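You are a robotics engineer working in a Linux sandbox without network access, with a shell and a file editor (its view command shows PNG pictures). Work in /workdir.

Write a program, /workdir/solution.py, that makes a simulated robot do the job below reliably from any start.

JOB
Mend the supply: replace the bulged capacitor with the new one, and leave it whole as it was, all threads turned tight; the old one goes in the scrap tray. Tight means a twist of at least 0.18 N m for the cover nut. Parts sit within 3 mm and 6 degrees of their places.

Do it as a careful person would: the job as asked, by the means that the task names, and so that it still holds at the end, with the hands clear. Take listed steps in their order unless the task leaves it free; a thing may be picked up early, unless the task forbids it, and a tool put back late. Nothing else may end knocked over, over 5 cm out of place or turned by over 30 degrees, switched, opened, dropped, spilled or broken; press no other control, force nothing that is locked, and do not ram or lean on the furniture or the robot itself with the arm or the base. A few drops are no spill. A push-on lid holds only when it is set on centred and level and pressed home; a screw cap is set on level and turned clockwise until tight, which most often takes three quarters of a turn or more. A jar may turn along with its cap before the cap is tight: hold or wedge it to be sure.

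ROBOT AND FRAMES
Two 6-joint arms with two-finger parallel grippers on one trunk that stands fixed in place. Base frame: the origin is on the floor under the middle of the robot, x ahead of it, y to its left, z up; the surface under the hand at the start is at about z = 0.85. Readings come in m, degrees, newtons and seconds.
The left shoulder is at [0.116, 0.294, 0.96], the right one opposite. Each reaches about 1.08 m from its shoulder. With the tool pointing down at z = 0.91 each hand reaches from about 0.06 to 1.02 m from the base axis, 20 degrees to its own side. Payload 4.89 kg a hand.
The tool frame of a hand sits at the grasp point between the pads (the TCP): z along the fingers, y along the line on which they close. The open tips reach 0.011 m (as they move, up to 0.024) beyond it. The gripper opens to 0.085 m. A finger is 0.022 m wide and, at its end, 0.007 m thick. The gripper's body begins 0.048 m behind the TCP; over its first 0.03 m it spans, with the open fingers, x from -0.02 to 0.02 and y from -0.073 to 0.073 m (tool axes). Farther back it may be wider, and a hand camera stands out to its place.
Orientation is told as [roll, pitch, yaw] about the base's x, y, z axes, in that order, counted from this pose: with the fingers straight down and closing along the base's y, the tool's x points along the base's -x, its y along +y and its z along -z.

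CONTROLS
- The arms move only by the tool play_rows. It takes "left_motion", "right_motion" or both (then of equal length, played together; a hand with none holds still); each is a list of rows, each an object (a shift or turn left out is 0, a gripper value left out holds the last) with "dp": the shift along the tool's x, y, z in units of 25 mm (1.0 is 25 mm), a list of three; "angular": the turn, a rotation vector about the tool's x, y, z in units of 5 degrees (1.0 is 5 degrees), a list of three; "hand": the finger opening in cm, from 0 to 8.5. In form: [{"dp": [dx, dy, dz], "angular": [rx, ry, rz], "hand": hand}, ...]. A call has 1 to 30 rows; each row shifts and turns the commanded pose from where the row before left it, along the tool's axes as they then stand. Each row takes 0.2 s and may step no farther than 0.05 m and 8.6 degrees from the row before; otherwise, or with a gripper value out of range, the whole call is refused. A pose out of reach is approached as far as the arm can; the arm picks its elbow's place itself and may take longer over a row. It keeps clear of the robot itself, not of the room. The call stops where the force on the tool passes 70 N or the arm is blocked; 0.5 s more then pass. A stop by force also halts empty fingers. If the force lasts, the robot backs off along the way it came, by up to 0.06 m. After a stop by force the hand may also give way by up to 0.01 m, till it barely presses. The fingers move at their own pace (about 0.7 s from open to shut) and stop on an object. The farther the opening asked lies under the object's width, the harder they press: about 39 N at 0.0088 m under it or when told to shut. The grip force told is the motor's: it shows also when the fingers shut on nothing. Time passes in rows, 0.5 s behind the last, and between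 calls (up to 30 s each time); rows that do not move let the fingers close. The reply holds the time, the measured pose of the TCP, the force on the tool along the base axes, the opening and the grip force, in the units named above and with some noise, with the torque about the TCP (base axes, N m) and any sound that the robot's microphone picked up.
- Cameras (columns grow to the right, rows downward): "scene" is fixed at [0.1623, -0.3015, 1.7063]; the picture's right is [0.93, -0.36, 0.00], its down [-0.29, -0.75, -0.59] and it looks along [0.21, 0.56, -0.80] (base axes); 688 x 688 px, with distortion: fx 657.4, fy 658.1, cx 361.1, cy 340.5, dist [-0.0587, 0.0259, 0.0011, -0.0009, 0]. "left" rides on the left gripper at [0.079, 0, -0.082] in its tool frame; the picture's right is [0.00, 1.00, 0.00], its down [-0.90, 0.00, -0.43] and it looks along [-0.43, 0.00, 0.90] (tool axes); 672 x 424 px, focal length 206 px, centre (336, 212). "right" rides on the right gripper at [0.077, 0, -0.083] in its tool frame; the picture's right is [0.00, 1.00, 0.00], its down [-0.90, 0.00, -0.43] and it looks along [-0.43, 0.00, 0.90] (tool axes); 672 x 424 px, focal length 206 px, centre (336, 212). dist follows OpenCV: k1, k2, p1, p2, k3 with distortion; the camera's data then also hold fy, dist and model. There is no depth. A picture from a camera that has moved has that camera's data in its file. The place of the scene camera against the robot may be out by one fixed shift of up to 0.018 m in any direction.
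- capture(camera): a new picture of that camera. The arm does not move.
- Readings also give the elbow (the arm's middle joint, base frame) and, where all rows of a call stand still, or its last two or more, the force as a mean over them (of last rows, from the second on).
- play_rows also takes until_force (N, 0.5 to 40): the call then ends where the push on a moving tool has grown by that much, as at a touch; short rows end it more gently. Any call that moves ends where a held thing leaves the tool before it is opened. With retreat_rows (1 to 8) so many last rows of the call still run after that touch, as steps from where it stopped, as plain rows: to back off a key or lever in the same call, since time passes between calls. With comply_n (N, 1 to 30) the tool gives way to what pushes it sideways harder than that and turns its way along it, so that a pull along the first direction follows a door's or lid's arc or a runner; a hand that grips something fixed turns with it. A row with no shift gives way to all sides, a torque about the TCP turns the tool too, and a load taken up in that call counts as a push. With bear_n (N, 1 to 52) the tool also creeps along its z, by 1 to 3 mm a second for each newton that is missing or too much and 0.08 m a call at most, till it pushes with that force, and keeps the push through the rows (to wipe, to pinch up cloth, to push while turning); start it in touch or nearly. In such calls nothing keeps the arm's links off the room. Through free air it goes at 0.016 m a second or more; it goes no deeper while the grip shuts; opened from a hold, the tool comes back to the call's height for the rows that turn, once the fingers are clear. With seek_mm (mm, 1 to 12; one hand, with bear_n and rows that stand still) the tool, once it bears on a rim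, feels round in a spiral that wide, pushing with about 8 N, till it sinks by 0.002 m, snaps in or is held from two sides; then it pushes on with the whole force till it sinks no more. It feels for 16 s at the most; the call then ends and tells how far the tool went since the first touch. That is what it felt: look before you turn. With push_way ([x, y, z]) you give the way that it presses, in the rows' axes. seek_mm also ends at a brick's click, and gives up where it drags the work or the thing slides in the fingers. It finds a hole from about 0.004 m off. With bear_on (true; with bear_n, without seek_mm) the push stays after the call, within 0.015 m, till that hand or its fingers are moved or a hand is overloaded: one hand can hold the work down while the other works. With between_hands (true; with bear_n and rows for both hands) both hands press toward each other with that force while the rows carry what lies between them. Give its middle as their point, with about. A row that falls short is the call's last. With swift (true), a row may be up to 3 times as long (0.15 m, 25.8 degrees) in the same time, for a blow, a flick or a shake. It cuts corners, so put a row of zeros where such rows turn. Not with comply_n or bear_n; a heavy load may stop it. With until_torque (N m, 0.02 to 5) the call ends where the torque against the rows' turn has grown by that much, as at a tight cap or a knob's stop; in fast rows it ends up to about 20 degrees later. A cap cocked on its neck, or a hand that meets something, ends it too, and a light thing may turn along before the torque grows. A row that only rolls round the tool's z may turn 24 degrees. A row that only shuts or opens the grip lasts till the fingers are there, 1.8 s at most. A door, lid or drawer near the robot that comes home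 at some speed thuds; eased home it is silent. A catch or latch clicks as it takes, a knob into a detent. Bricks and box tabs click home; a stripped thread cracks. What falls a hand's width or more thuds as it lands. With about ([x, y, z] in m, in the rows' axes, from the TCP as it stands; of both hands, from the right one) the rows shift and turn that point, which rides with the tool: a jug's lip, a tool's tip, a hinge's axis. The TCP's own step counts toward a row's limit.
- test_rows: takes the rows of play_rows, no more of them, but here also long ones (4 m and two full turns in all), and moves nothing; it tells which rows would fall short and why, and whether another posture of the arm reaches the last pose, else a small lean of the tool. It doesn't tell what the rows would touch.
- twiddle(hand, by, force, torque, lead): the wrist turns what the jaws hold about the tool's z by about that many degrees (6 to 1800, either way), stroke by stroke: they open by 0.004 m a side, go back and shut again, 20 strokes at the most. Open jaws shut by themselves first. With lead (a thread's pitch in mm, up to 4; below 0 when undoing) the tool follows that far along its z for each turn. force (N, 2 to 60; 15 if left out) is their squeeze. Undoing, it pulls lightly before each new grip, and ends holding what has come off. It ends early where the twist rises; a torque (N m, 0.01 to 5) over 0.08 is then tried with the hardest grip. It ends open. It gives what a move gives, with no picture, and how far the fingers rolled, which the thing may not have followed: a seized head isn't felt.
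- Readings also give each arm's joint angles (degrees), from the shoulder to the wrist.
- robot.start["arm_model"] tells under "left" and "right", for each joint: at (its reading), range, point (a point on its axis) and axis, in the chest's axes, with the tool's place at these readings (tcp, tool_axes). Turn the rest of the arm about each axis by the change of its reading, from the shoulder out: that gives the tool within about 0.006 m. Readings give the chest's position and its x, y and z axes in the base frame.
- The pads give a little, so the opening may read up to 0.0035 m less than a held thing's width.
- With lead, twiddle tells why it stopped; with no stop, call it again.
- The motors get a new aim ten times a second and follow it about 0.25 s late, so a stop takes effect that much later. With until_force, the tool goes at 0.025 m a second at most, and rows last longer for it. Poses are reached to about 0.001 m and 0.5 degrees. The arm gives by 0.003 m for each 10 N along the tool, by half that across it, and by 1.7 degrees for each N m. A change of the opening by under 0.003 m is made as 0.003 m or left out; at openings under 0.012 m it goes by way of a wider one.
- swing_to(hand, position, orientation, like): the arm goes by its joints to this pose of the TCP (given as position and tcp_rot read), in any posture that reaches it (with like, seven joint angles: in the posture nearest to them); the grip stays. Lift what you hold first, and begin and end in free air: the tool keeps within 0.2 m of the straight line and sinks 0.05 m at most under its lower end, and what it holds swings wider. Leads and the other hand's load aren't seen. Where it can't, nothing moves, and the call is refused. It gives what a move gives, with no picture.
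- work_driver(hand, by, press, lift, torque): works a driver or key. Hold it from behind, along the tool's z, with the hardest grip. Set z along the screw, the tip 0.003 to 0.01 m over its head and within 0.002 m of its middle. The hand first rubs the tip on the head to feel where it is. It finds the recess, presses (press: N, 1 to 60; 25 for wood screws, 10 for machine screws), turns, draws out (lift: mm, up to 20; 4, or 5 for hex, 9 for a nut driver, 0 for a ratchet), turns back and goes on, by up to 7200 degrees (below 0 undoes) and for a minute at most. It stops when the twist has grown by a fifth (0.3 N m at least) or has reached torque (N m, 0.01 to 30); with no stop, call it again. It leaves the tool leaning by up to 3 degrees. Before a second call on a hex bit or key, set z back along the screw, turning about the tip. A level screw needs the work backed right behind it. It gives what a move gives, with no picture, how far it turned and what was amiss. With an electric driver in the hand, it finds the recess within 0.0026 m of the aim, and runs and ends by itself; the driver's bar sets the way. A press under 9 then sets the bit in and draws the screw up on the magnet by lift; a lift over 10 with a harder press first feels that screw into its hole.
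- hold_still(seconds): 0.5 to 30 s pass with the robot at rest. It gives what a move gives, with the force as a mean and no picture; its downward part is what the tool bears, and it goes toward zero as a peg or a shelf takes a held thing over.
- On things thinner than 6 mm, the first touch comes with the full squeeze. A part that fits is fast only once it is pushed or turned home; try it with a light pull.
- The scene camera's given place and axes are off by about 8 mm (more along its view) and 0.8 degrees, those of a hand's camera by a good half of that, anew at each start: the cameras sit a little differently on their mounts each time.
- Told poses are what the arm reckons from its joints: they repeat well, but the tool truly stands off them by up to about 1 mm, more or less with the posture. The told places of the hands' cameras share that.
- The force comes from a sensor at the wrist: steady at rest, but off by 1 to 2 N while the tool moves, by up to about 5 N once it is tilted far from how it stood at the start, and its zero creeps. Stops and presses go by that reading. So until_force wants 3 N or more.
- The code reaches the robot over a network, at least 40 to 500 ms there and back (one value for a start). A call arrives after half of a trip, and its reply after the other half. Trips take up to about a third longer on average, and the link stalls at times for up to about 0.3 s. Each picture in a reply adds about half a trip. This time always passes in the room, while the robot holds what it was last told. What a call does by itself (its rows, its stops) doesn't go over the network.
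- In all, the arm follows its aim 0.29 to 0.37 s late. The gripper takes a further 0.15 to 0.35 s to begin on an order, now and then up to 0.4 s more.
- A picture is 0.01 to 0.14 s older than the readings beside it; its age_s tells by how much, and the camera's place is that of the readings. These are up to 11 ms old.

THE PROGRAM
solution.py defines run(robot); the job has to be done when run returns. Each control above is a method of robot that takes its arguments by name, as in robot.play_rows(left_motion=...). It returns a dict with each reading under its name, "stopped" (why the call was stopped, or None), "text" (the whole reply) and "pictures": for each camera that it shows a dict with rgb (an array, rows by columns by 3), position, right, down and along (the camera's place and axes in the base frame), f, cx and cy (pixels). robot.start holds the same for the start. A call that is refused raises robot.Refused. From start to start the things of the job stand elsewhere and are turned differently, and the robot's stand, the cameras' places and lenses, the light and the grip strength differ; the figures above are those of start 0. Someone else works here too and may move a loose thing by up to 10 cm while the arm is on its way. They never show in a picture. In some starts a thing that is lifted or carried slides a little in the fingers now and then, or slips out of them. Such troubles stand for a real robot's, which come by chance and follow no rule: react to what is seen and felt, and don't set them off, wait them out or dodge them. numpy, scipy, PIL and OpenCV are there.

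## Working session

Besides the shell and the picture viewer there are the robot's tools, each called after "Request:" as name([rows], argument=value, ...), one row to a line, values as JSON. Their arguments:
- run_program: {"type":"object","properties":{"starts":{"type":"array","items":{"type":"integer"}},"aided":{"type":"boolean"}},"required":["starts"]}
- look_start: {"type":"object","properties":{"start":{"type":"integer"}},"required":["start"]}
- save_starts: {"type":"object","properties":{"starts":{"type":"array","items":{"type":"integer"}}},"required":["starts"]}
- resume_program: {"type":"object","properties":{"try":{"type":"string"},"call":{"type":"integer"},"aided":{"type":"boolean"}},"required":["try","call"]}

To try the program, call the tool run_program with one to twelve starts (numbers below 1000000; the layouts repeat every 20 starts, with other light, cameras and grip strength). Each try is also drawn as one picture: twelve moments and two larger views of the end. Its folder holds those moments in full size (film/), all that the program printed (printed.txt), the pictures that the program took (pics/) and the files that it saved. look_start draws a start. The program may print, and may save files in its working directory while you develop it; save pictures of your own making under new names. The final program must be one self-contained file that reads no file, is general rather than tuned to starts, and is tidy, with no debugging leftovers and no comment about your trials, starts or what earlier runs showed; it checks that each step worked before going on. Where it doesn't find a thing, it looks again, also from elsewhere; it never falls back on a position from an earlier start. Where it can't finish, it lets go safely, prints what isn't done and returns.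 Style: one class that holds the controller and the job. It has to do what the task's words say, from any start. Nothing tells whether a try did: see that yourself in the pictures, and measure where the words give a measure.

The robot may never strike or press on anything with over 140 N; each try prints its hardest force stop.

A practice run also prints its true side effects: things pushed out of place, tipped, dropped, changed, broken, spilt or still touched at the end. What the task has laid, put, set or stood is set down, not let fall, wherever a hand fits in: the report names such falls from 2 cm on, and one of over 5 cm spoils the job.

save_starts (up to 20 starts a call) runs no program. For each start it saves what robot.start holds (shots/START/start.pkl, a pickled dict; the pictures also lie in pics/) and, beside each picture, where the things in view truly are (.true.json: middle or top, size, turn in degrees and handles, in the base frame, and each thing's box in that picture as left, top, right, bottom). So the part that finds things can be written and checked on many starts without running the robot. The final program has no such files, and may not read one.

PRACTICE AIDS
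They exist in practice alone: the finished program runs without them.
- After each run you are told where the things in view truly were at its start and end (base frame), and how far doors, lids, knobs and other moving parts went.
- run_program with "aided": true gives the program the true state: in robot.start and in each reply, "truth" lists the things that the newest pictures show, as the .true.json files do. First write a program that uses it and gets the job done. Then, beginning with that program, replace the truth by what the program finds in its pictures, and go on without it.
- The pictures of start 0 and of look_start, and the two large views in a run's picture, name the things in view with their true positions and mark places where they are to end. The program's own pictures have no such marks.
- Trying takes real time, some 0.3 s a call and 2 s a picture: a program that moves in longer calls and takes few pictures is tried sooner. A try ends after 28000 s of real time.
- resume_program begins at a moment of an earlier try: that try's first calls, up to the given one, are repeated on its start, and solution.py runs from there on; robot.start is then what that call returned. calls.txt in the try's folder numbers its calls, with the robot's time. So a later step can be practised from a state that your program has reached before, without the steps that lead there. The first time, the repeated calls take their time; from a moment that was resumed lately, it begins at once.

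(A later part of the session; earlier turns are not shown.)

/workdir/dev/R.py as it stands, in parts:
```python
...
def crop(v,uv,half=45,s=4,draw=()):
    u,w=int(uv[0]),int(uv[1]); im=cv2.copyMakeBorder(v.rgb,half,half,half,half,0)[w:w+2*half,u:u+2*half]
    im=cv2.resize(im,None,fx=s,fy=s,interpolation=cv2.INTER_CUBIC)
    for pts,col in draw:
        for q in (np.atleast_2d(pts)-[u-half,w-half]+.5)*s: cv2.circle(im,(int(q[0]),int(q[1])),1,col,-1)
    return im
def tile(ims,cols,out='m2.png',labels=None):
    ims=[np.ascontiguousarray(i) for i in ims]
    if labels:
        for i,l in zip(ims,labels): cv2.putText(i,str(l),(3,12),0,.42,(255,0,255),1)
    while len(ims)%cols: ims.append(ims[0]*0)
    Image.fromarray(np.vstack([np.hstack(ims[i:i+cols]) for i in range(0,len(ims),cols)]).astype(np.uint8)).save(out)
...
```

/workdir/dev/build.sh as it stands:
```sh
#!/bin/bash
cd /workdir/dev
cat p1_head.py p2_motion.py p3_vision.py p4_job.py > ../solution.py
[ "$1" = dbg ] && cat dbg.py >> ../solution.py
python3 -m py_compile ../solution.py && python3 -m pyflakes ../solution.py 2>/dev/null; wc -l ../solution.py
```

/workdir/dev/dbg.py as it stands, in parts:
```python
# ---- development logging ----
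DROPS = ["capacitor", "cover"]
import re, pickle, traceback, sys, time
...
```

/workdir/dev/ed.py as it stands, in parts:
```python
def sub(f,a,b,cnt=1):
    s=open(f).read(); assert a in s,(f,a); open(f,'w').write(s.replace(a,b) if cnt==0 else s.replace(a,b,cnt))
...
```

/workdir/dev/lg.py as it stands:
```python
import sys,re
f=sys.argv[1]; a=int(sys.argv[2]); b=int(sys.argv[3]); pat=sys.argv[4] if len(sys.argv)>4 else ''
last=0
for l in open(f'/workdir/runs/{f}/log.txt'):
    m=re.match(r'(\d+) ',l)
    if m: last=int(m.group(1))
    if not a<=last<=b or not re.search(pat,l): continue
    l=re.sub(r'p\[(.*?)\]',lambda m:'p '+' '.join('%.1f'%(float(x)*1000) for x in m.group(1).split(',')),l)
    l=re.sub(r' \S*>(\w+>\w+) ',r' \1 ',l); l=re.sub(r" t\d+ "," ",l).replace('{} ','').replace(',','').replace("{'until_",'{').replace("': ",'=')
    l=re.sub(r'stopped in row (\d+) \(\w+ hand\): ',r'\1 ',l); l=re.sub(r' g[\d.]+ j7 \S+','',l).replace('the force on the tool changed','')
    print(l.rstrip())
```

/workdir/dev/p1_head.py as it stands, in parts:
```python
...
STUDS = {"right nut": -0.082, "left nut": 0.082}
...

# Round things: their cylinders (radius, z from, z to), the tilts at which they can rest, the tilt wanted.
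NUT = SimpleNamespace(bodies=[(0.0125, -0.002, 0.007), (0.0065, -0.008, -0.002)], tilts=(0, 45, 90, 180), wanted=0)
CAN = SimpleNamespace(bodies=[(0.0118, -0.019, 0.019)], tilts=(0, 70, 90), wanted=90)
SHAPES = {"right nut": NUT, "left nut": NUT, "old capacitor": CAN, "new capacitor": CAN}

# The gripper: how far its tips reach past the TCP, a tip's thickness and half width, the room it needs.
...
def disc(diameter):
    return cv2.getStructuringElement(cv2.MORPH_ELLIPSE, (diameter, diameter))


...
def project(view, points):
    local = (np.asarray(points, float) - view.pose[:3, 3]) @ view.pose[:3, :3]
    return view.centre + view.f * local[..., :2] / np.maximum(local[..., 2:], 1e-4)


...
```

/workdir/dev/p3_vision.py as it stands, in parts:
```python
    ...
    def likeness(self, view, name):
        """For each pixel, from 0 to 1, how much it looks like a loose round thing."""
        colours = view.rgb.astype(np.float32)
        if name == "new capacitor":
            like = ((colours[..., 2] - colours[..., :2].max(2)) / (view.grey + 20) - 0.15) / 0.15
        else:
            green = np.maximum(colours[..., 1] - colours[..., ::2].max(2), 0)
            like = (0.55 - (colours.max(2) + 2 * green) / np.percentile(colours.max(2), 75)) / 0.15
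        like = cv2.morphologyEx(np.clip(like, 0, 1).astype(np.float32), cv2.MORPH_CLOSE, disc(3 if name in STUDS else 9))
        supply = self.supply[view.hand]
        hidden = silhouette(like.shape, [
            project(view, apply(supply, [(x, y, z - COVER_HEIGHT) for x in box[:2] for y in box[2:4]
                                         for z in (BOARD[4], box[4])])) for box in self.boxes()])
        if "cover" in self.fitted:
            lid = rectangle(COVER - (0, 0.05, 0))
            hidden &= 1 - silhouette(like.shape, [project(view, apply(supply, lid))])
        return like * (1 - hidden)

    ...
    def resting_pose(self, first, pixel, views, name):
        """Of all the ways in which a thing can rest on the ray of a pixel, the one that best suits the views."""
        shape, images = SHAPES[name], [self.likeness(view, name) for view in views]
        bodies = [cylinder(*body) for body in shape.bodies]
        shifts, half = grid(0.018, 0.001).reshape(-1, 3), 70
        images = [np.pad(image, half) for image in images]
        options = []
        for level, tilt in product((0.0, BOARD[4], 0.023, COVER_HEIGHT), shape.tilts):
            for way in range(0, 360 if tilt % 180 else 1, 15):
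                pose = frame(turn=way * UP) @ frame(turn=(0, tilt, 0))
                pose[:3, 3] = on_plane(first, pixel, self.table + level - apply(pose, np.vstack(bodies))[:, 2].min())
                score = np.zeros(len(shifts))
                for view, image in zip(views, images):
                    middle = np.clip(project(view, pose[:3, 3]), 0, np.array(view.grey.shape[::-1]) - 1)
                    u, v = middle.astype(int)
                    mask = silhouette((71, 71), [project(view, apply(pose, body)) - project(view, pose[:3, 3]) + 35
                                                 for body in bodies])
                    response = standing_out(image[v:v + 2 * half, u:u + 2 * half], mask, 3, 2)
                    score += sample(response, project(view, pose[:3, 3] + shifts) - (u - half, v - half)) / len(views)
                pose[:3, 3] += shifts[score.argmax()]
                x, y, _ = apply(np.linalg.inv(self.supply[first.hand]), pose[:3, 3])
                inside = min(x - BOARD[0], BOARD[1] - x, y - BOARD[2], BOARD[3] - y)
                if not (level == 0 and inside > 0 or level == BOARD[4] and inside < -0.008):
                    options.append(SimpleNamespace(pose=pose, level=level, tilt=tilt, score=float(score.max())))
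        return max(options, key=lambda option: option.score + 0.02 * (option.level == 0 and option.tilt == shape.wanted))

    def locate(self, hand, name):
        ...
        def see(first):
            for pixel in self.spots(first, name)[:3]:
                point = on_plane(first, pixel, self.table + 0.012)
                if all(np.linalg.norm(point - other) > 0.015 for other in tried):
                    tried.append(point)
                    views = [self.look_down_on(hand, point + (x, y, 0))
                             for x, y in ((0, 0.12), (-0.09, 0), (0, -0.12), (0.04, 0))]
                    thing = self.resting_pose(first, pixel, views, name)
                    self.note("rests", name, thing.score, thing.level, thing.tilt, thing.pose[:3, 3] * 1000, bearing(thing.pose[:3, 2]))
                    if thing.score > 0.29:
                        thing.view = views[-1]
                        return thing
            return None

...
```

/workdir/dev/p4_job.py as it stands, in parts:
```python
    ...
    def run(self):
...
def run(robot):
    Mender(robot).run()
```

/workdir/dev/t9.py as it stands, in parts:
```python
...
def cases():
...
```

```bash
cd /workdir/dev; sed -n 341,660p p4_job.py; cat t9.py ev.py
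```

```text
            self.lift_cover(pose, self.choose_place(hand, "cover"))
            self.park(hand)
        raise RuntimeError("the cover does not lie flat")

    def take_off_cover(self):
        hand = "right"
        if "cover" in self.fitted:
            self.lift_cover(self.supply[hand], self.choose_place(hand, "cover"))
            self.park(hand)
        else:
            self.lay_cover_flat()

    def put_on_cover(self):
        hand = "right"
        in_hand = self.lift_cover(self.lay_cover_flat())
        self.travel(hand, raised(self.cover_home @ np.linalg.inv(in_hand), 0.025), height=CARRY)
        for shift in spiral(0.0017):
            view = self.look(hand)
            seen = self.cover_in_view(view, view.tool @ in_hand)
            goal = self.cover_home @ frame(shift) @ np.linalg.inv(seen) @ view.tool
            self.move(hand, raised(goal, 0.02))
            high = self.lower(hand, goal)
            self.note("cover high", high, shift, show6(np.linalg.inv(view.tool) @ seen @ frame(turn=(180, 0, 0))))
            if high < 0.0025:
                break
            self.move(hand, raised(goal, 0.025))
        else:
            raise RuntimeError("the cover does not go onto its studs")
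        self.release(hand, 0.02)
        seen = self.cover_in_view(self.look(hand), self.cover_home)
        self.note("cover off", show6(np.linalg.inv(self.cover_home) @ seen))
        if np.linalg.norm(apply(seen - self.cover_home, rectangle(LABEL)), axis=1).max() > 0.004:
            raise RuntimeError("the cover does not sit as it did")
        self.fitted.add("cover")
        self.rise(hand, CLEAR)

    # The old capacitor

    def see_bulged(self):
        """The socket whose capacitor has a stained top, or None."""
        hand = "left"
        view = self.look_down_on(hand, self.at(hand, 0, 0, CAN_TOP), 0.16)
        top = np.r_[circle(0.003, count=12), circle(0.006, count=24), circle(0.009, count=36)]
        brown = [np.mean(sample(view.yellow / (view.grey + 20), project(view, self.at(hand, 0, y, CAN_TOP) + top)))
                 for y in SOCKETS]
        self.note("brown", brown)
        return SOCKETS[int(np.argmax(brown))] if max(brown) - np.median(brown) > 0.105 else None

    def find_tray(self):
        hand = "left"
        near = self.places.get("tray", self.at(hand, 0, 0.22, -COVER_HEIGHT))
        tray = self.search(hand, near, self.see_tray, 0.21)
        if tray is None:
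            raise RuntimeError("the scrap tray is not to be seen")
        self.places["tray"] = tray.pose[:3, 3]
        return tray

    def scrap_old(self):
        hand, name = "left", "old capacitor"
        self.rest("right")
        if self.find_tray().filled and name not in self.fitted:
            return
        socket = self.see_bulged()
        if socket is not None:
            self.socket = socket
            middle = self.at(hand, 0, socket, CAN_TOP)
            grip = tool_pose(middle - 0.001 * UP, self.easy_yaw(hand, middle, bearing(self.supply[hand][:3, 1])))
            self.travel(hand, raised(grip, 0.04), opening=0.042)
            self.reach(hand, grip, name)
            self.grasp(hand, name, 2 * CAN_RADIUS, CAN_LENGTH + PIN_LENGTH - 0.001, self.places["tray"])
            self.fitted.discard(name)
            self.move(hand, raised(grip, 0.03), step=0.002)
        elif self.socket is None:
            raise RuntimeError("no bulged capacitor is to be seen")
        else:
            self.pick_loose(hand, name, self.locate(hand, name), self.places["tray"], leans=(0,))
        tray = self.find_tray().pose
        middle = tray[:3, 3] + self.held[hand].height * UP
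        self.set_down(hand, tool_pose(middle, self.easy_yaw(hand, middle, bearing(tray[:3, 0]))))
        if not self.find_tray().filled:
            raise RuntimeError("the old capacitor is not in the scrap tray")

    def read_polarity(self):
        """Find the frame of a seated capacitor's top, with x toward the white bar beside the empty socket."""
        hand = "left"
        top = self.supply[hand] @ frame((0, self.socket, CAN_TOP))
        view = self.look_down_on(hand, top[:3, 3] - CAN_LENGTH * UP, 0.16)
        bar = np.array([(0.0115, y, -CAN_LENGTH) for y in np.linspace(-0.009, 0.009, 10)])
        options = [top @ frame(turn=turn * UP) for turn in (0, 90, 180, 270)]
        light = [np.median(sample(view.grey, project(view, apply(option, bar)))) for option in options]
        self.note("bar", light)
        if max(light) < 1.5 * np.median(light):
            raise RuntimeError("the mark beside the socket is not to be seen")
        self.seat = options[int(np.argmax(light))]

    # The new capacitor

    @staticmethod
    def end_blue(view, middle, along):
        """How blue the end face of a lying capacitor is: the one with the pins is blue, the top is not."""
        end = frame(middle, along * UP) @ frame((CAN_LENGTH / 2, 0, 0), (0, 90, 0))
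        face = apply(end, np.r_[circle(0.004, count=12), circle(0.0075, count=24)])
        return np.median(sample(view.blue / (view.grey + 20), project(view, face)))

    def sleeve_points(self, view, middle):
        """The points of the lying capacitor's sleeve, as a view shows them at the height of its axis."""
        points = np.append(middle[:2], self.table + CAN_RADIUS + 0.002) + grid(0.036, 0.001)
        points = points[sample(self.likeness(view, "new capacitor"), project(view, points)) > 0.66]
        if len(points) < 120:
            raise RuntimeError("the new capacitor is no longer where it was")
        return points

    def locate_new(self):
        """The lying capacitor's frame, with x toward its pins, and a picture of it from above."""
        hand, name = "right", "new capacitor"
        self.places.setdefault(name, self.at(hand, 0, -0.15, -COVER_HEIGHT))
        pose = self.put_right(name).pose
        yaw = self.easy_yaw(hand, pose[:3, 3], bearing(pose[:3, 2]) + 90)
        view = self.look_down_on(hand, pose[:3, 3], yaw=yaw)
        middle, length, width, along = self.box(self.sleeve_points(view, pose[:3, 3]))
        self.note("box", length, width, along, middle * 1000)
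        if not (0.031 < length < 0.065 and width < 0.04):
            raise RuntimeError("the new capacitor is no longer where it was")
        middle[2] = self.table + CAN_RADIUS
        ends = [(self.look_down_on(hand, middle + 0.12 * toward(way), yaw=yaw), way) for way in (along, along + 180)]
        side, along = max(ends, key=lambda end: self.end_blue(end[0], middle, end[1]))
        self.note("blue", [self.end_blue(end[0], middle, end[1]) for end in ends])
        pose = frame(middle, along * UP)
        local = apply(np.linalg.inv(pose), self.sleeve_points(side, middle))
        across = local[(np.abs(local[:, 0] - CAN_LENGTH / 2) < 0.008) & (np.abs(local[:, 1]) < 0.02), 1]
        if len(across) < 50:
            raise RuntimeError("the new capacitor is no longer where it was")
        self.note("across", across.min(), across.max())
        return pose @ frame((0, (across.min() + across.max()) / 2, 0)), view

    def lying_grip(self, origin, gaps, lean):
        """A grip that leans round the lying capacitor's axis: its pose, its opening, its depth past the axis."""
        room = np.clip((gaps - 0.008) / 2, 0.0015, 0.003 if lean else 0.01)
        dip = (CAN_RADIUS + room.max() + FINGER) * np.sin(np.radians(abs(lean)))
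        depth = CAN_RADIUS - max(0.003, 0.0015 + dip)
        position = apply(origin @ frame(turn=(lean, 0, 0)), (0, (room[0] - room[1]) / 2, TIP - depth))
        pose = tool_pose(position, self.within_range("right", position, bearing(-origin[:3, 0])), lean * origin[:3, 0])
        return pose, 2 * CAN_RADIUS + room.sum(), depth

    def pick_new(self):
        """Take the lying capacitor by its pin end. Gives the frame of its top in the tool's frame."""
        hand, name = "right", "new capacitor"
        for _ in range(3):
            can, view = self.locate_new()
            origin = can @ frame((CAN_LENGTH / 2 - CAN_GRIP, 0, 0))
            gaps = self.gaps(view, origin, CAN_RADIUS)
            away = can[:3, 1] * np.sign(gaps[0] - gaps[1])
            self.note("gaps", gaps, can[:3, 3], bearing(can[:3, 0]))
            if min(gaps) >= 0.009 or max(gaps) < 0.022 or (can[:3, 3] + 0.02 * away)[0] < self.edge + 0.015:
                break
            self.roll_aside(can[:3, 3], away)
        lean = min(range(-20, 21, 5), key=lambda option: (
            self.crowding(hand, *self.lying_grip(origin, gaps, option)[:2]) + 0.0002 * abs(option)))
        self.note("lean", lean, [self.crowding(hand, *self.lying_grip(origin, gaps, option)[:2]) for option in range(-20, 21, 5)])
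        grip, opening, depth = self.lying_grip(origin, gaps, lean)
        self.move(hand, raised(grip @ frame(-0.04 * UP), 0.07), opening)
        self.move(hand, grip @ frame(-0.04 * UP))
        if self.end_blue(self.look(hand), can[:3, 3], bearing(can[:3, 0])) < 0.1:
            raise RuntimeError("the new capacitor is no longer where it was")
        self.reach(hand, grip, name, short=0.005)
        self.grasp(hand, name, 2 * CAN_RADIUS, CAN_RADIUS + TIP - depth)
        return frame((CAN_GRIP - CAN_LENGTH, 0, TIP - depth), (0, -90, 0))

    def roll_aside(self, middle, away):
        """Roll the lying capacitor under the shut fingertips, to make room for a finger."""
        hand = "right"
        start = tool_pose(middle - 0.006 * away + (CAN_RADIUS + TIP) * UP, self.easy_yaw(hand, middle, bearing(away)))
        self.travel(hand, raised(start, 0.03), opening=0)
        if abs(self.lower(hand, start)) < 0.003:
            pressed = raised(self.tool(hand), -0.001)
            self.press(hand, pressed)
            self.press(hand, frame(0.026 * away) @ pressed)
        self.move(hand, raised(self.aim[hand], 0.01), step=0.002)

    def meeting_place(self):
        return self.at("right", 0.0, -0.24, 0.08 - COVER_HEIGHT)

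    def hand_over(self, in_hand):
        """Pass the capacitor to the left hand, which takes it by its top."""
        name, place = "new capacitor", self.meeting_place()
        self.rise("right", CARRY)
        self.move("right", tool_pose(place + 0.04 * UP, 90))
        self.move("right", tool_pose(place, 90, (45, 0, 0)))
        can = self.tool("right") @ in_hand
        grip = tool_pose(apply(can, TOP_GRIP * UP), 0, (-45, 0, 0))
        self.move("left", grip @ frame(-0.15 * UP), opening=0.05)
        self.move("left", grip @ frame(-0.045 * UP))
        seen = self.fit_new(self.look("left"), can, [0.002, 0.002, 0.002, 2, 2, 0.01], 0.012)
        if seen is None:
            raise RuntimeError("the new capacitor is not seen in the right hand")
        self.note("in right", show6(np.linalg.inv(can) @ seen))
        stripe = np.linalg.inv(grip) @ seen
        wrist = self.wrist("left", self.seat[:3, 3], yaw_and_lean(self.seat @ np.linalg.inv(stripe))[0])
        grip = tool_pose(apply(seen, TOP_GRIP * UP), np.clip(wrist, -160, 160) - wrist, (-45, 0, 0))
        self.reach("left", grip, name)
        self.grasp("left", name, 2 * CAN_RADIUS, 0.045, lean=45)
        self.release("right", 0.02)
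        self.move("right", self.aim["right"] @ frame(-0.07 * UP))
        self.rest("right")

    def held_new(self):
        """The frame of the capacitor's top in the left tool's frame."""
        view = self.look("left")
        guess = view.tool @ frame(TOP_GRIP * UP, (180, 0, 0))
        can = self.fit_new(view, guess, [0.002, 0.0005, 0.002, 0.3, 2, 0.01], 0.008)
        if can is None:
            raise RuntimeError("the new capacitor is not seen in the left hand")
        self.note("held", show6(np.linalg.inv(guess) @ can))
        return np.linalg.inv(view.tool) @ can

    def has_slid(self, in_hand):
        view = self.look("left")
        guess = view.tool @ in_hand
        can, (hits,) = self.fit_part(view, [(view.red, circle(DISC_RADIUS))], guess, IN_PLANE, (3, 2, 2))
        self.note("slid", hits, (can - guess)[:3, 3] * 1000)
        return hits < 0.5 or np.linalg.norm((can - guess)[:3, 3]) > 0.0008

    def start_in_socket(self):
        """Bring the capacitor's pins so far into the socket that it holds against a light pull."""
        hand = "left"
        for _ in range(4):
            in_hand = self.held_new()
            goal = raised(self.seat @ np.linalg.inv(in_hand), PIN_LENGTH)
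            self.travel(hand, raised(goal, 0.012), height=0.15)
            if not self.has_slid(in_hand):
                self.lower(hand, goal, beyond=0.009)
                self.play(hand, [{}] * 3, bear_n=12, seek_mm=4)
                self.play(hand, [{}] * 8, bear_n=24, comply_n=2)
                self.ease(hand)
                self.note("deep", self.tool(hand)[2, 3] - goal[2, 3])
                if self.feel(hand, raised(self.aim[hand], 0.005), 3, step=0.0005):
                    return
            self.travel(hand, tool_pose(self.meeting_place() + 0.07 * UP, 0, (-45, 0, 0)), height=0.15)
        raise RuntimeError("the new capacitor does not go into its socket")

    def press_home(self):
        """Press on the capacitor's top with shut fingers until it stands as low as the others."""
        hand, top = "left", self.seat[:3, 3]
        goal = tool_pose(top + TIP * UP, self.easy_yaw(hand, top, bearing(self.seat[:3, 0])))
        self.travel(hand, raised(goal, 0.03), opening=0)
        if self.lower(hand, goal) < -0.003:
            self.fitted.discard("new capacitor")
            raise RuntimeError("the new capacitor is not in its socket")
        for force, play in ((33, 0.001), (50, 0.002)):
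            self.play(hand, [{}] * 8, bear_n=force, comply_n=3)
            high = self.tool(hand)[2, 3] - goal[2, 3]
            self.note("pressed", high)
            if abs(high) < play:
                self.ease(hand)
                return
        raise RuntimeError("the new capacitor does not go home")

    def plug_in_new(self):
        hand, name = "left", "new capacitor"
        if name not in self.fitted:
            self.rest(hand)
            self.hand_over(self.pick_new())
            self.start_in_socket()
            self.release(hand, 0.008)
            self.fitted.add(name)
        self.press_home()
        self.rest(hand)

    # The whole job

    def note(self, *things):
        pass

    def clear_hands(self):
        """Draw both hands back, and set down what they hold."""
        for hand in sorted(SIDE, key=lambda hand: self.held[hand] is not None):
            self.back_off(hand)
            if self.held[hand]:
                self.park(hand)
            self.rest(hand)

    def attempt(self, step, *arguments):
        """Do a step, and begin it anew with empty hands when something goes wrong. True once it is done."""
        for count in range(8):
            try:
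                if count:
                    self.clear_hands()
                step(*arguments)
                return True
            except (RuntimeError, self.robot.Refused) as trouble:
                print(f"Trouble: {trouble}")
                self.note("TROUBLE", trouble)
        return False

    def run(self):
        steps = [("find the supply", self.find_supply),
                 ("take off the right nut", self.take_off_nut, "right nut"),
                 ("take off the left nut", self.take_off_nut, "left nut"),
                 ("take off the cover", self.take_off_cover),
                 ("scrap the old capacitor", self.scrap_old),
                 ("read the socket's polarity", self.read_polarity),
                 ("plug in the new capacitor", self.plug_in_new),
                 ("put on the cover", self.put_on_cover),
                 ("tighten the left nut", self.put_on_nut, "left nut"),
                 ("tighten the right nut", self.put_on_nut, "right nut")]
        while steps and self.attempt(*steps[0][1:]):
            self.note("DONE", steps[0][0])
            steps.pop(0)
        self.attempt(self.clear_hands)
        print("Not done: " + ", ".join(step[0] for step in steps) if steps else "Done.")


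def run(robot):
    Mender(robot).run()
from R import *
import builtins
def cases():
    for run in sorted(os.path.basename(r) for r in glob.glob('../runs/02[6-9]*')+glob.glob('../runs/03*')):
        if len(sys.argv)>1 and not re.search(sys.argv[1],run): continue
        m,P=load(run); notes=[]; n=0
        for l in open(f'../runs/{run}/log.txt'):
            if l[0].isdigit(): n=int(l.split()[0])
            if l.startswith('NOTE rests'): notes.append((n,' '.join(l.split()[2:4]),np.array(re.search(r'\[(.*)\]',l).group(1).split(),float)/1000))
        for n,name,pos in notes:
            i=[k for k,p in enumerate(P) if p.n==n][0]
            tn={'right nut':'cover nut','left nut':'cover nut','old capacitor':'bulged capacitor'}.get(name,name)
            ts=[t for p in P[i-3:i+1] for t in p.truth or [] if t['name']==tn and np.linalg.norm(np.array(t['centre'])-pos)<.03]
            m.fitted={'cover'} if any(t['name']=='capacitor cover' and t['centre'][2]>.9 for t in P[i].truth or []) else set()
            yield run,m,name,[view(m,p) for p in P[i-3:i+1]],pos,ts[-1] if ts else None
if __name__=='__main__':
  for run,m,name,views,pos,t in cases():
    got=[]
    def mx(o,**k):
        if k and isinstance(o,list) and hasattr(o[0],'tilt'): got.extend(o)
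        return builtins.max(o,**k)
    import R; R.max=lambda *a,**k: mx(a[0],**k) if len(a)==1 else builtins.max(*a,**k)
    first=SimpleNamespace(**vars(views[-1])); t0=time.time()
    th=m.resting_pose(first,project(first,pos),views,name)
    best={}
    for o in got: best[o.tilt]=builtins.max(best.get(o.tilt,0),round(o.score,2))
    print(run[:3],run[9:],name[:5],'T',t and t['tilt'],'->',th.tilt,th.level,best,t and ((th.pose[:3,3]-t['centre'])*1000).round(1),round(time.time()-t0,1))
import sys,re,subprocess
for run in sys.argv[2:]:
    print('==',run); seen=set()
    for l in subprocess.run(['python3','lg.py',run,'0','9999',sys.argv[1]],capture_output=True,text=True).stdout.split('\n'):
        l=re.sub(r'\s+',' ',l.replace('NOTE ','').replace('attempt>','').replace('array','').replace("'",''))
        l=re.sub(r'(\.\d\d\d)\d+',r'\1',l)[:120]
        if l and l not in seen: seen.add(l); print(l)
```

```bash
cd /workdir/dev; cat R.py ed.py; cp ../solution.py /tmp/sol_before.py; python3 t9.py '029' 2>&1 | grep -i "new c"
```

```text
import glob, json, time, pickle, sys, os, re
os.chdir('/workdir/dev')
exec(''.join(open(f).read() for f in ('p1_head.py','p2_motion.py','p3_vision.py','p4_job.py')))
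import v0
from PIL import Image
np.set_printoptions(precision=2,suppress=True,linewidth=200)
def load(run):
    d=pickle.load(open(f'../runs/{run}/rec.pkl','rb')); s=int(run.split('start')[1])
    st=pickle.load(open(f'../shots/{s%20}/start.pkl','rb'))
    m=Mender(SimpleNamespace(start=st)); m.__dict__.update(d['m']); m.truth0=d['truth']; m.rec=d['rec']
    fs=[f for f in sorted(glob.glob(f'../runs/{run}/pics/*.png'),key=lambda f:int(os.path.basename(f).split('_')[0])) if not os.path.basename(f).startswith('000')]
    caps=[r for r in d['rec'] if r['name']=='capture']
    assert len(fs)==len(caps),(len(fs),len(caps))
    P=[SimpleNamespace(n=r['n'],where=r['where'],hand=r['hand'],file=f,truth=r['o'].get('truth')) for r,f in zip(caps,fs)]
    return m,P
def view(m,p): return m.make_view(p.hand,v0.load(p.file))
def toolat(m,n,h):
    r=[r for r in m.rec if r['n']<=n and r['name']!='capture'][-1]; m.state.update(r['o']); return m.tool(h)
def crop(v,uv,half=45,s=4,draw=()):
    u,w=int(uv[0]),int(uv[1]); im=cv2.copyMakeBorder(v.rgb,half,half,half,half,0)[w:w+2*half,u:u+2*half]
    im=cv2.resize(im,None,fx=s,fy=s,interpolation=cv2.INTER_CUBIC)
    for pts,col in draw:
        for q in (np.atleast_2d(pts)-[u-half,w-half]+.5)*s: cv2.circle(im,(int(q[0]),int(q[1])),1,col,-1)
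    return im
def tile(ims,cols,out='m2.png',labels=None):
    ims=[np.ascontiguousarray(i) for i in ims]
    if labels:
        for i,l in zip(ims,labels): cv2.putText(i,str(l),(3,12),0,.42,(255,0,255),1)
    while len(ims)%cols: ims.append(ims[0]*0)
    Image.fromarray(np.vstack([np.hstack(ims[i:i+cols]) for i in range(0,len(ims),cols)]).astype(np.uint8)).save(out)
def show6(T): return np.r_[T[:3,3]*1e3,Rotation.from_matrix(T[:3,:3]).as_rotvec(degrees=True)]
def sub(f,a,b,cnt=1):
    s=open(f).read(); assert a in s,(f,a); open(f,'w').write(s.replace(a,b) if cnt==0 else s.replace(a,b,cnt))
def between(f,a,b,new):
    s=open(f).read(); i=s.index(a); j=s.index(b,i); open(f,'w').write(s[:i]+new+s[j:])
029 13 new c T 90 -> 90 0.0 {0: 0.24, 70: 0.4, 90: 0.5} [-0.2 -3.1 -0.1] 1.9
029 13 new c T 90 -> 90 0.0 {0: 0.14, 70: 0.24, 90: 0.26} [-3.7 -1.  -1.1] 1.9
029 13 new c T 90 -> 90 0.0 {0: 0.14, 70: 0.24, 90: 0.26} [-3.7  0.  -1.1] 1.8
029 13 new c T 90 -> 90 0.0 {0: 0.14, 70: 0.24, 90: 0.27} [-3.7  0.  -1.1] 1.9
029 13 new c T 90 -> 90 0.0 {0: 0.14, 70: 0.23, 90: 0.26} [-3.7  0.  -1.1] 1.9
029 13 new c T 90 -> 90 0.0 {0: 0.14, 70: 0.23, 90: 0.25} [-3.7  0.  -1.1] 1.9
029 13 new c T 90 -> 90 0.0 {0: 0.14, 70: 0.24, 90: 0.26} [-3.7  0.  -1.1] 1.8
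029 13 new c T 90 -> 90 0.0 {0: 0.13, 70: 0.23, 90: 0.26} [-3.7  0.  -1.1] 1.9
029 14 new c T 90 -> 90 0.0 {0: 0.14, 70: 0.25, 90: 0.31} [ 3.2 -1.6 -0.3] 1.9
029 14 new c T 90 -> 90 0.0 {0: 0.09, 70: 0.31, 90: 0.39} [ 3.2 -3.7 -1.3] 1.9
029 14 new c T 90 -> 90 0.0 {0: 0.15, 70: 0.38, 90: 0.48} [ 3.2 -3.7 -1.3] 1.9
029 14 new c T 180 -> 0 0.0 {0: 0.42, 70: 0.19, 90: 0.21} [ 1.4 -0.9 -4.1] 2.0
029 14 new c T 90 -> 90 0.0 {0: 0.23, 70: 0.38, 90: 0.55} [ 1.   3.1 -1.3] 2.0
029 14 new c T 90 -> 90 0.0 {0: 0.18, 70: 0.37, 90: 0.36} [-3.7  0.6 -1.3] 1.9
029 14 new c T 90 -> 90 0.0 {0: 0.19, 70: 0.34, 90: 0.44} [ 0.4  3.3 -1.3] 1.8
029 7 new c T 90 -> 90 0.0 {0: 0.15, 70: 0.35, 90: 0.36} [-2.9 -1.8 -0. ] 1.8
029 7 new c T 90 -> 90 0.0 {0: 0.13, 70: 0.32, 90: 0.33} [-3.9 -1.8 -1. ] 1.9
029 7 new c T 90 -> 90 0.0 {0: 0.13, 70: 0.32, 90: 0.36} [-2.2 -2.1 -1. ] 1.9
029 7 new c T 90 -> 90 0.0 {0: 0.22, 70: 0.38, 90: 0.5} [-0.2  2.7 -1. ] 1.9
029 7 new c T 90 -> 90 0.0 {0: 0.15, 70: 0.35, 90: 0.45} [-1.4 -3.6 -1. ] 2.0
029 9 new c T 90 -> 90 0.0 {0: 0.14, 70: 0.38, 90: 0.44} [ 3.3 -1.   0.1] 2.0
029 9 new c T 90 -> 90 0.0 {0: 0.11, 70: 0.22, 90: 0.26} [-3.8 -1.3 -0.9] 1.9
029 9 new c T 90 -> 90 0.0 {0: 0.1, 70: 0.21, 90: 0.27} [-3.8 -1.4 -0.9] 1.9
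029 9 new c T 90 -> 90 0.0 {0: 0.1, 70: 0.23, 90: 0.24} [-3.8 -1.5 -0.9] 1.9
029 9 new c T 90 -> 90 0.0 {0: 0.11, 70: 0.22, 90: 0.26} [-3.8 -1.3 -0.9] 1.9
029 9 new c T 90 -> 90 0.0 {0: 0.1, 70: 0.21, 90: 0.28} [-3.8 -1.4 -0.9] 1.9
029 9 new c T 90 -> 90 0.0 {0: 0.1, 70: 0.22, 90: 0.26} [-3.8 -1.5 -0.9] 1.9
029 9 new c T 90 -> 90 0.0 {0: 0.11, 70: 0.23, 90: 0.26} [-3.8 -1.3 -0.9] 2.0
029 9 new c T 90 -> 90 0.0 {0: 0.1, 70: 0.21, 90: 0.27} [-3.8 -1.4 -0.9] 2.0
029 9 new c T 90 -> 90 0.0 {0: 0.1, 70: 0.23, 90: 0.25} [-3.8 -1.5 -0.9] 2.0
029 9 new c T 90 -> 90 0.0 {0: 0.11, 70: 0.22, 90: 0.27} [-3.8 -1.3 -0.9] 1.9
029 9 new c T 90 -> 90 0.0 {0: 0.1, 70: 0.2, 90: 0.26} [-3.8 -1.4 -0.9] 1.9
029 9 new c T 90 -> 90 0.0 {0: 0.1, 70: 0.22, 90: 0.25} [-3.8 -1.5 -0.9] 1.9
029 9 new c T 90 -> 90 0.0 {0: 0.11, 70: 0.22, 90: 0.25} [-3.8 -1.3 -0.9] 1.9
029 9 new c T 90 -> 90 0.0 {0: 0.1, 70: 0.23, 90: 0.27} [-3.8 -1.4 -0.9] 1.9
029 9 new c T 90 -> 90 0.0 {0: 0.1, 70: 0.23, 90: 0.25} [-3.8 -1.5 -0.9] 2.0
029 9 new c T 90 -> 90 0.0 {0: 0.11, 70: 0.22, 90: 0.25} [-3.8 -1.3 -0.9] 2.0
029 9 new c T 90 -> 90 0.0 {0: 0.1, 70: 0.21, 90: 0.26} [-3.8 -1.4 -0.9] 2.0
029 9 new c T 90 -> 90 0.0 {0: 0.1, 70: 0.23, 90: 0.25} [-3.8 -1.5 -0.9] 2.1
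029 9 new c T 90 -> 90 0.0 {0: 0.11, 70: 0.22, 90: 0.26} [-3.8 -1.3 -0.9] 2.0
029 9 new c T 90 -> 90 0.0 {0: 0.09, 70: 0.21, 90: 0.26} [-3.8 -1.4 -0.9] 2.0
029 9 new c T 90 -> 90 0.0 {0: 0.1, 70: 0.23, 90: 0.25} [-3.8 -1.5 -0.9] 1.9
```

```bash
cd /workdir/dev; python3 - <<'E'
from ed import *
sub('p1_head.py','''# Round things: their cylinders (radius, z from, z to), the tilts at which they can rest, the tilt wanted.
NUT = SimpleNamespace(bodies=[(0.0125, -0.002, 0.007), (0.0065, -0.008, -0.002)], tilts=(0, 45, 90, 180), wanted=0)
CAN = SimpleNamespace(bodies=[(0.0118, -0.019, 0.019)], tilts=(0, 70, 90), wanted=90)
SHAPES = {"right nut": NUT, "left nut": NUT, "old capacitor": CAN, "new capacitor": CAN}
''','''# Round things: their cylinders (radius, z from, z to), the tilts at which they can rest, the tilt wanted,
# how many pixels wide the light marks on them are, and how well they have to stand out in a picture.
NUT = SimpleNamespace(bodies=[(0.0125, -0.002, 0.007), (0.0065, -0.008, -0.002)], tilts=(0, 45, 90, 180),
                      wanted=0, marks=3, contrast=0.29)
OLD = SimpleNamespace(bodies=[(0.0118, -0.019, 0.019)], tilts=(0, 70, 90), wanted=90, marks=9, contrast=0.29)
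NEW = SimpleNamespace(bodies=OLD.bodies, tilts=OLD.tilts, wanted=90, marks=13, contrast=0.18)
SHAPES = {"right nut": NUT, "left nut": NUT, "old capacitor": OLD, "new capacitor": NEW}
''')
sub('p3_vision.py','disc(3 if name in STUDS else 9))','disc(SHAPES[name].marks))')
sub('p3_vision.py','if thing.score > 0.29:','if thing.score > SHAPES[name].contrast:')
E
python3 - <<'E'
import subprocess
o=subprocess.run('python3 t9.py "02[6-9]" 2>&1 | grep "new c"',shell=True,capture_output=True,text=True).stdout.split('\n')
last=None;c=0
for l in o:
    k=l[:8]
    c=c+1 if k==last else 0; last=k
    if c<4 or '029 14' in l or '029 7' in l: print(l)
E
```

```text
026 25 new c T 90 -> 90 0.0 {0: 0.19, 70: 0.41, 90: 0.54} [-1.1  3.5  0.8] 2.0
026 30 new c T 90 -> 90 0.0 {0: 0.17, 70: 0.4, 90: 0.55} [2.7 3.6 0.8] 1.9
026 32 new c T 90 -> 90 0.0 {0: 0.26, 70: 0.43, 90: 0.63} [-0.2 -3.1  0.4] 2.0
026 32 new c T 90 -> 90 0.0 {0: 0.27, 70: 0.45, 90: 0.59} [ 0.7 -3.2 -0.6] 2.0
026 33 new c T 90 -> 90 0.0 {0: 0.23, 70: 0.4, 90: 0.53} [ 0.3 -3.5  0.2] 1.9
027 1 new c T 90 -> 90 0.0 {0: 0.17, 70: 0.36, 90: 0.45} [ 1.   1.6 -0.1] 1.9
027 3 new c T 90 -> 90 0.0 {0: 0.19, 70: 0.33, 90: 0.4} [-2.   3.7 -0.6] 1.9
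028 4 new c T 90 -> 90 0.0 {0: 0.19, 70: 0.38, 90: 0.53} [-3.5  0.8  0.8] 1.9
028 8 new c T 90 -> 90 0.0 {0: 0.23, 70: 0.37, 90: 0.49} [ 1.7 -0.3 -0.7] 2.1
029 13 new c T 90 -> 90 0.0 {0: 0.24, 70: 0.4, 90: 0.5} [-0.2 -3.1 -0.1] 2.1
029 13 new c T 90 -> 90 0.0 {0: 0.14, 70: 0.26, 90: 0.27} [-3.7 -1.  -1.1] 2.1
029 13 new c T 90 -> 90 0.0 {0: 0.14, 70: 0.25, 90: 0.26} [-3.7  0.  -1.1] 2.0
029 13 new c T 90 -> 90 0.0 {0: 0.14, 70: 0.25, 90: 0.28} [-3.7  0.  -1.1] 2.1
029 14 new c T 90 -> 90 0.0 {0: 0.15, 70: 0.25, 90: 0.33} [ 3.2 -1.6 -0.3] 2.1
029 14 new c T 90 -> 90 0.0 {0: 0.09, 70: 0.32, 90: 0.4} [ 3.2 -3.7 -1.3] 2.0
029 14 new c T 90 -> 90 0.0 {0: 0.16, 70: 0.38, 90: 0.49} [ 3.2 -3.7 -1.3] 2.1
029 14 new c T 180 -> 0 0.0 {0: 0.42, 70: 0.19, 90: 0.21} [ 1.4 -0.9 -4.1] 2.0
029 14 new c T 90 -> 90 0.0 {0: 0.23, 70: 0.38, 90: 0.55} [ 1.   3.1 -1.3] 2.0
029 14 new c T 90 -> 90 0.0 {0: 0.19, 70: 0.37, 90: 0.37} [-3.7  0.6 -1.3] 2.1
029 14 new c T 90 -> 90 0.0 {0: 0.19, 70: 0.34, 90: 0.44} [ 0.4  3.3 -1.3] 2.1
029 7 new c T 90 -> 90 0.0 {0: 0.16, 70: 0.36, 90: 0.39} [-2.9 -1.8 -0. ] 2.0
029 7 new c T 90 -> 90 0.0 {0: 0.14, 70: 0.32, 90: 0.33} [-3.9 -1.8 -1. ] 2.1
029 7 new c T 90 -> 90 0.0 {0: 0.13, 70: 0.33, 90: 0.37} [-2.2 -2.1 -1. ] 2.3
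029 7 new c T 90 -> 90 0.0 {0: 0.22, 70: 0.39, 90: 0.51} [ 0.8  2.7 -1. ] 2.1
029 7 new c T 90 -> 90 0.0 {0: 0.15, 70: 0.36, 90: 0.46} [-1.4 -3.6 -1. ] 2.1
029 9 new c T 90 -> 90 0.0 {0: 0.16, 70: 0.39, 90: 0.46} [ 3.3 -1.   0.1] 2.0
029 9 new c T 90 -> 90 0.0 {0: 0.11, 70: 0.23, 90: 0.27} [-3.8 -1.3 -0.9] 2.1
029 9 new c T 90 -> 90 0.0 {0: 0.1, 70: 0.22, 90: 0.28} [-3.8 -1.4 -0.9] 2.1
029 9 new c T 90 -> 90 0.0 {0: 0.1, 70: 0.23, 90: 0.25} [-3.8 -0.5 -0.9] 2.1
```

```bash
cd /workdir/dev; cat > t10.py <<'E'
from t9 import *
sys.argv=['x','029_start(9|13)$']
ims=[];last=None;c=0
for run,m,name,views,pos,t in cases():
    c=c+1 if run==last else 0; last=run
    if name=='new capacitor' and c in (3,4):
        for v in views:
            uv=project(v,pos); ims.append(crop(v,uv,35,3))
            w=SimpleNamespace(rgb=np.repeat((m.likeness(v,name)*255).astype(np.uint8)[...,None],3,2)); ims.append(crop(w,uv,35,3))
        if c==4 and run.endswith('9'): break
tile(ims,8)
E
python3 t10.py
```

```text
(no output)
```

View /workdir/dev/m2.png

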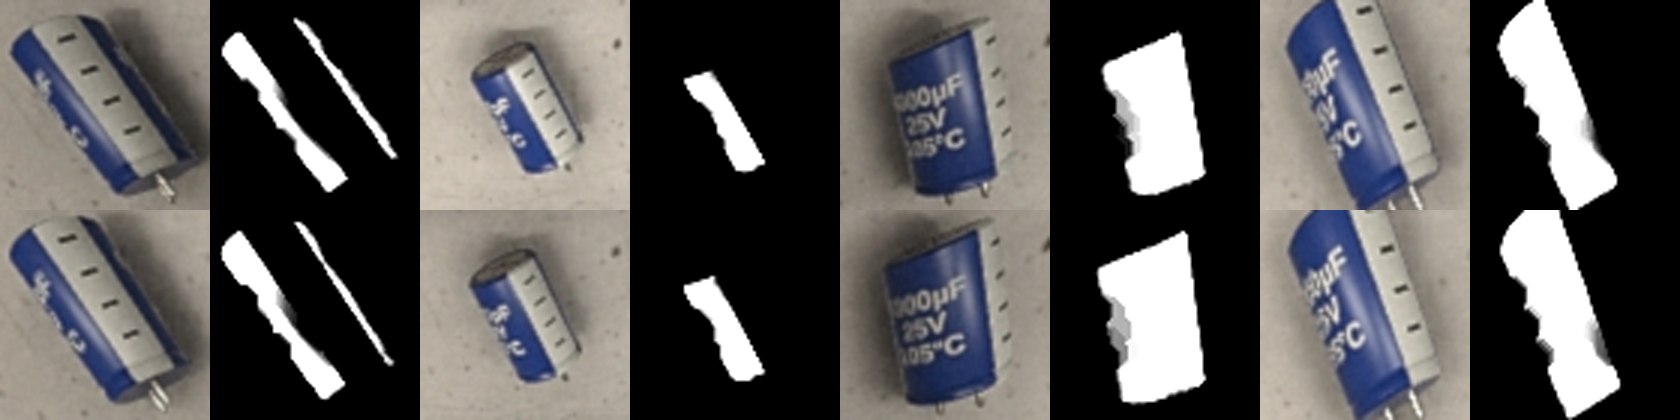

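```bash
cd /workdir/dev; python3 t9.py "02[7-9]" 2>&1 | grep -v "new c" | grep -v "T 0 -> 0\|T None" | cut -c1-100 | head -40; python3 ev.py 'rests new|TROUBLE' 029_start7 | head -30
```

```text
027 3 right T 45 -> 45 0.0 {0: 0.36, 45: 0.45, 90: 0.35, 180: 0.3} [-0.9 -0.6 -1.1] 2.3
027 3 old c T 90 -> 90 0.0 {0: 0.19, 70: 0.32, 90: 0.42} [-2.1 -3.7 -1.6] 2.3
027 8 right T 45 -> 45 0.0 {0: 0.53, 45: 0.61, 90: 0.47, 180: 0.43} [-0.1 -0.  -1.3] 2.3
028 4 left  T 45 -> 45 0.07 {0: 0.27, 45: 0.43, 90: 0.27, 180: 0.23} [ 0.5 -0.5  0.3] 2.1
028 7 left  T 90 -> 90 0.0 {0: 0.39, 45: 0.4, 90: 0.74, 180: 0.27} [-0.1  0.9 -0.4] 2.3
028 8 right T 180 -> 180 0.0 {0: 0.29, 45: 0.33, 90: 0.29, 180: 0.54} [-0.9 -0.1 -1.5] 2.1
028 8 right T 90 -> 90 0.0 {0: 0.4, 45: 0.4, 90: 0.69, 180: 0.29} [-0.7  1.1 -1. ] 2.0
028 8 left  T 90 -> 90 0.0 {0: 0.23, 45: 0.26, 90: 0.36, 180: 0.19} [-0.7  0.3 -1. ] 2.1
029 13 old c T 109 -> 70 0.0 {70: 0.34, 90: 0.24, 0: 0.13} [-0.   3.6 -1.3] 2.0
== 029_start7
TROUBLE the old capacitor slipped out of the left hand
rests new capacitor 0.375 0.0 90 [ 366.081 -214.797 861.990] 30.0
rests new capacitor 0.374 0.0 70 [ 374.711 -226.708 867.777] -150.0
TROUBLE the grip on the new capacitor failed
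rests new capacitor 0.369 0.0 90 [ 421.838 -196.070 861.990] 30.0
TROUBLE the left hand did not get to where it was sent
rests new capacitor 0.510 0.0 90 [457.797 152.675 861.990] 90.0
TROUBLE the new capacitor slipped out of the right hand
rests new capacitor 0.425 0.0 90 [ 372.607 -142.622 861.990] 60.0
TROUBLE the cover slipped out of the right hand
```

```bash
cd /workdir/dev; python3 - <<'E'
from ed import *
sub('p3_vision.py','option.score + 0.02 * (option.level','option.score + 0.04 * (option.level')
sub('dbg.py','DROPS = ["capacitor", "cover"]','DROPS = []')
E
./build.sh dbg
```

```text
1429 ../solution.py
```

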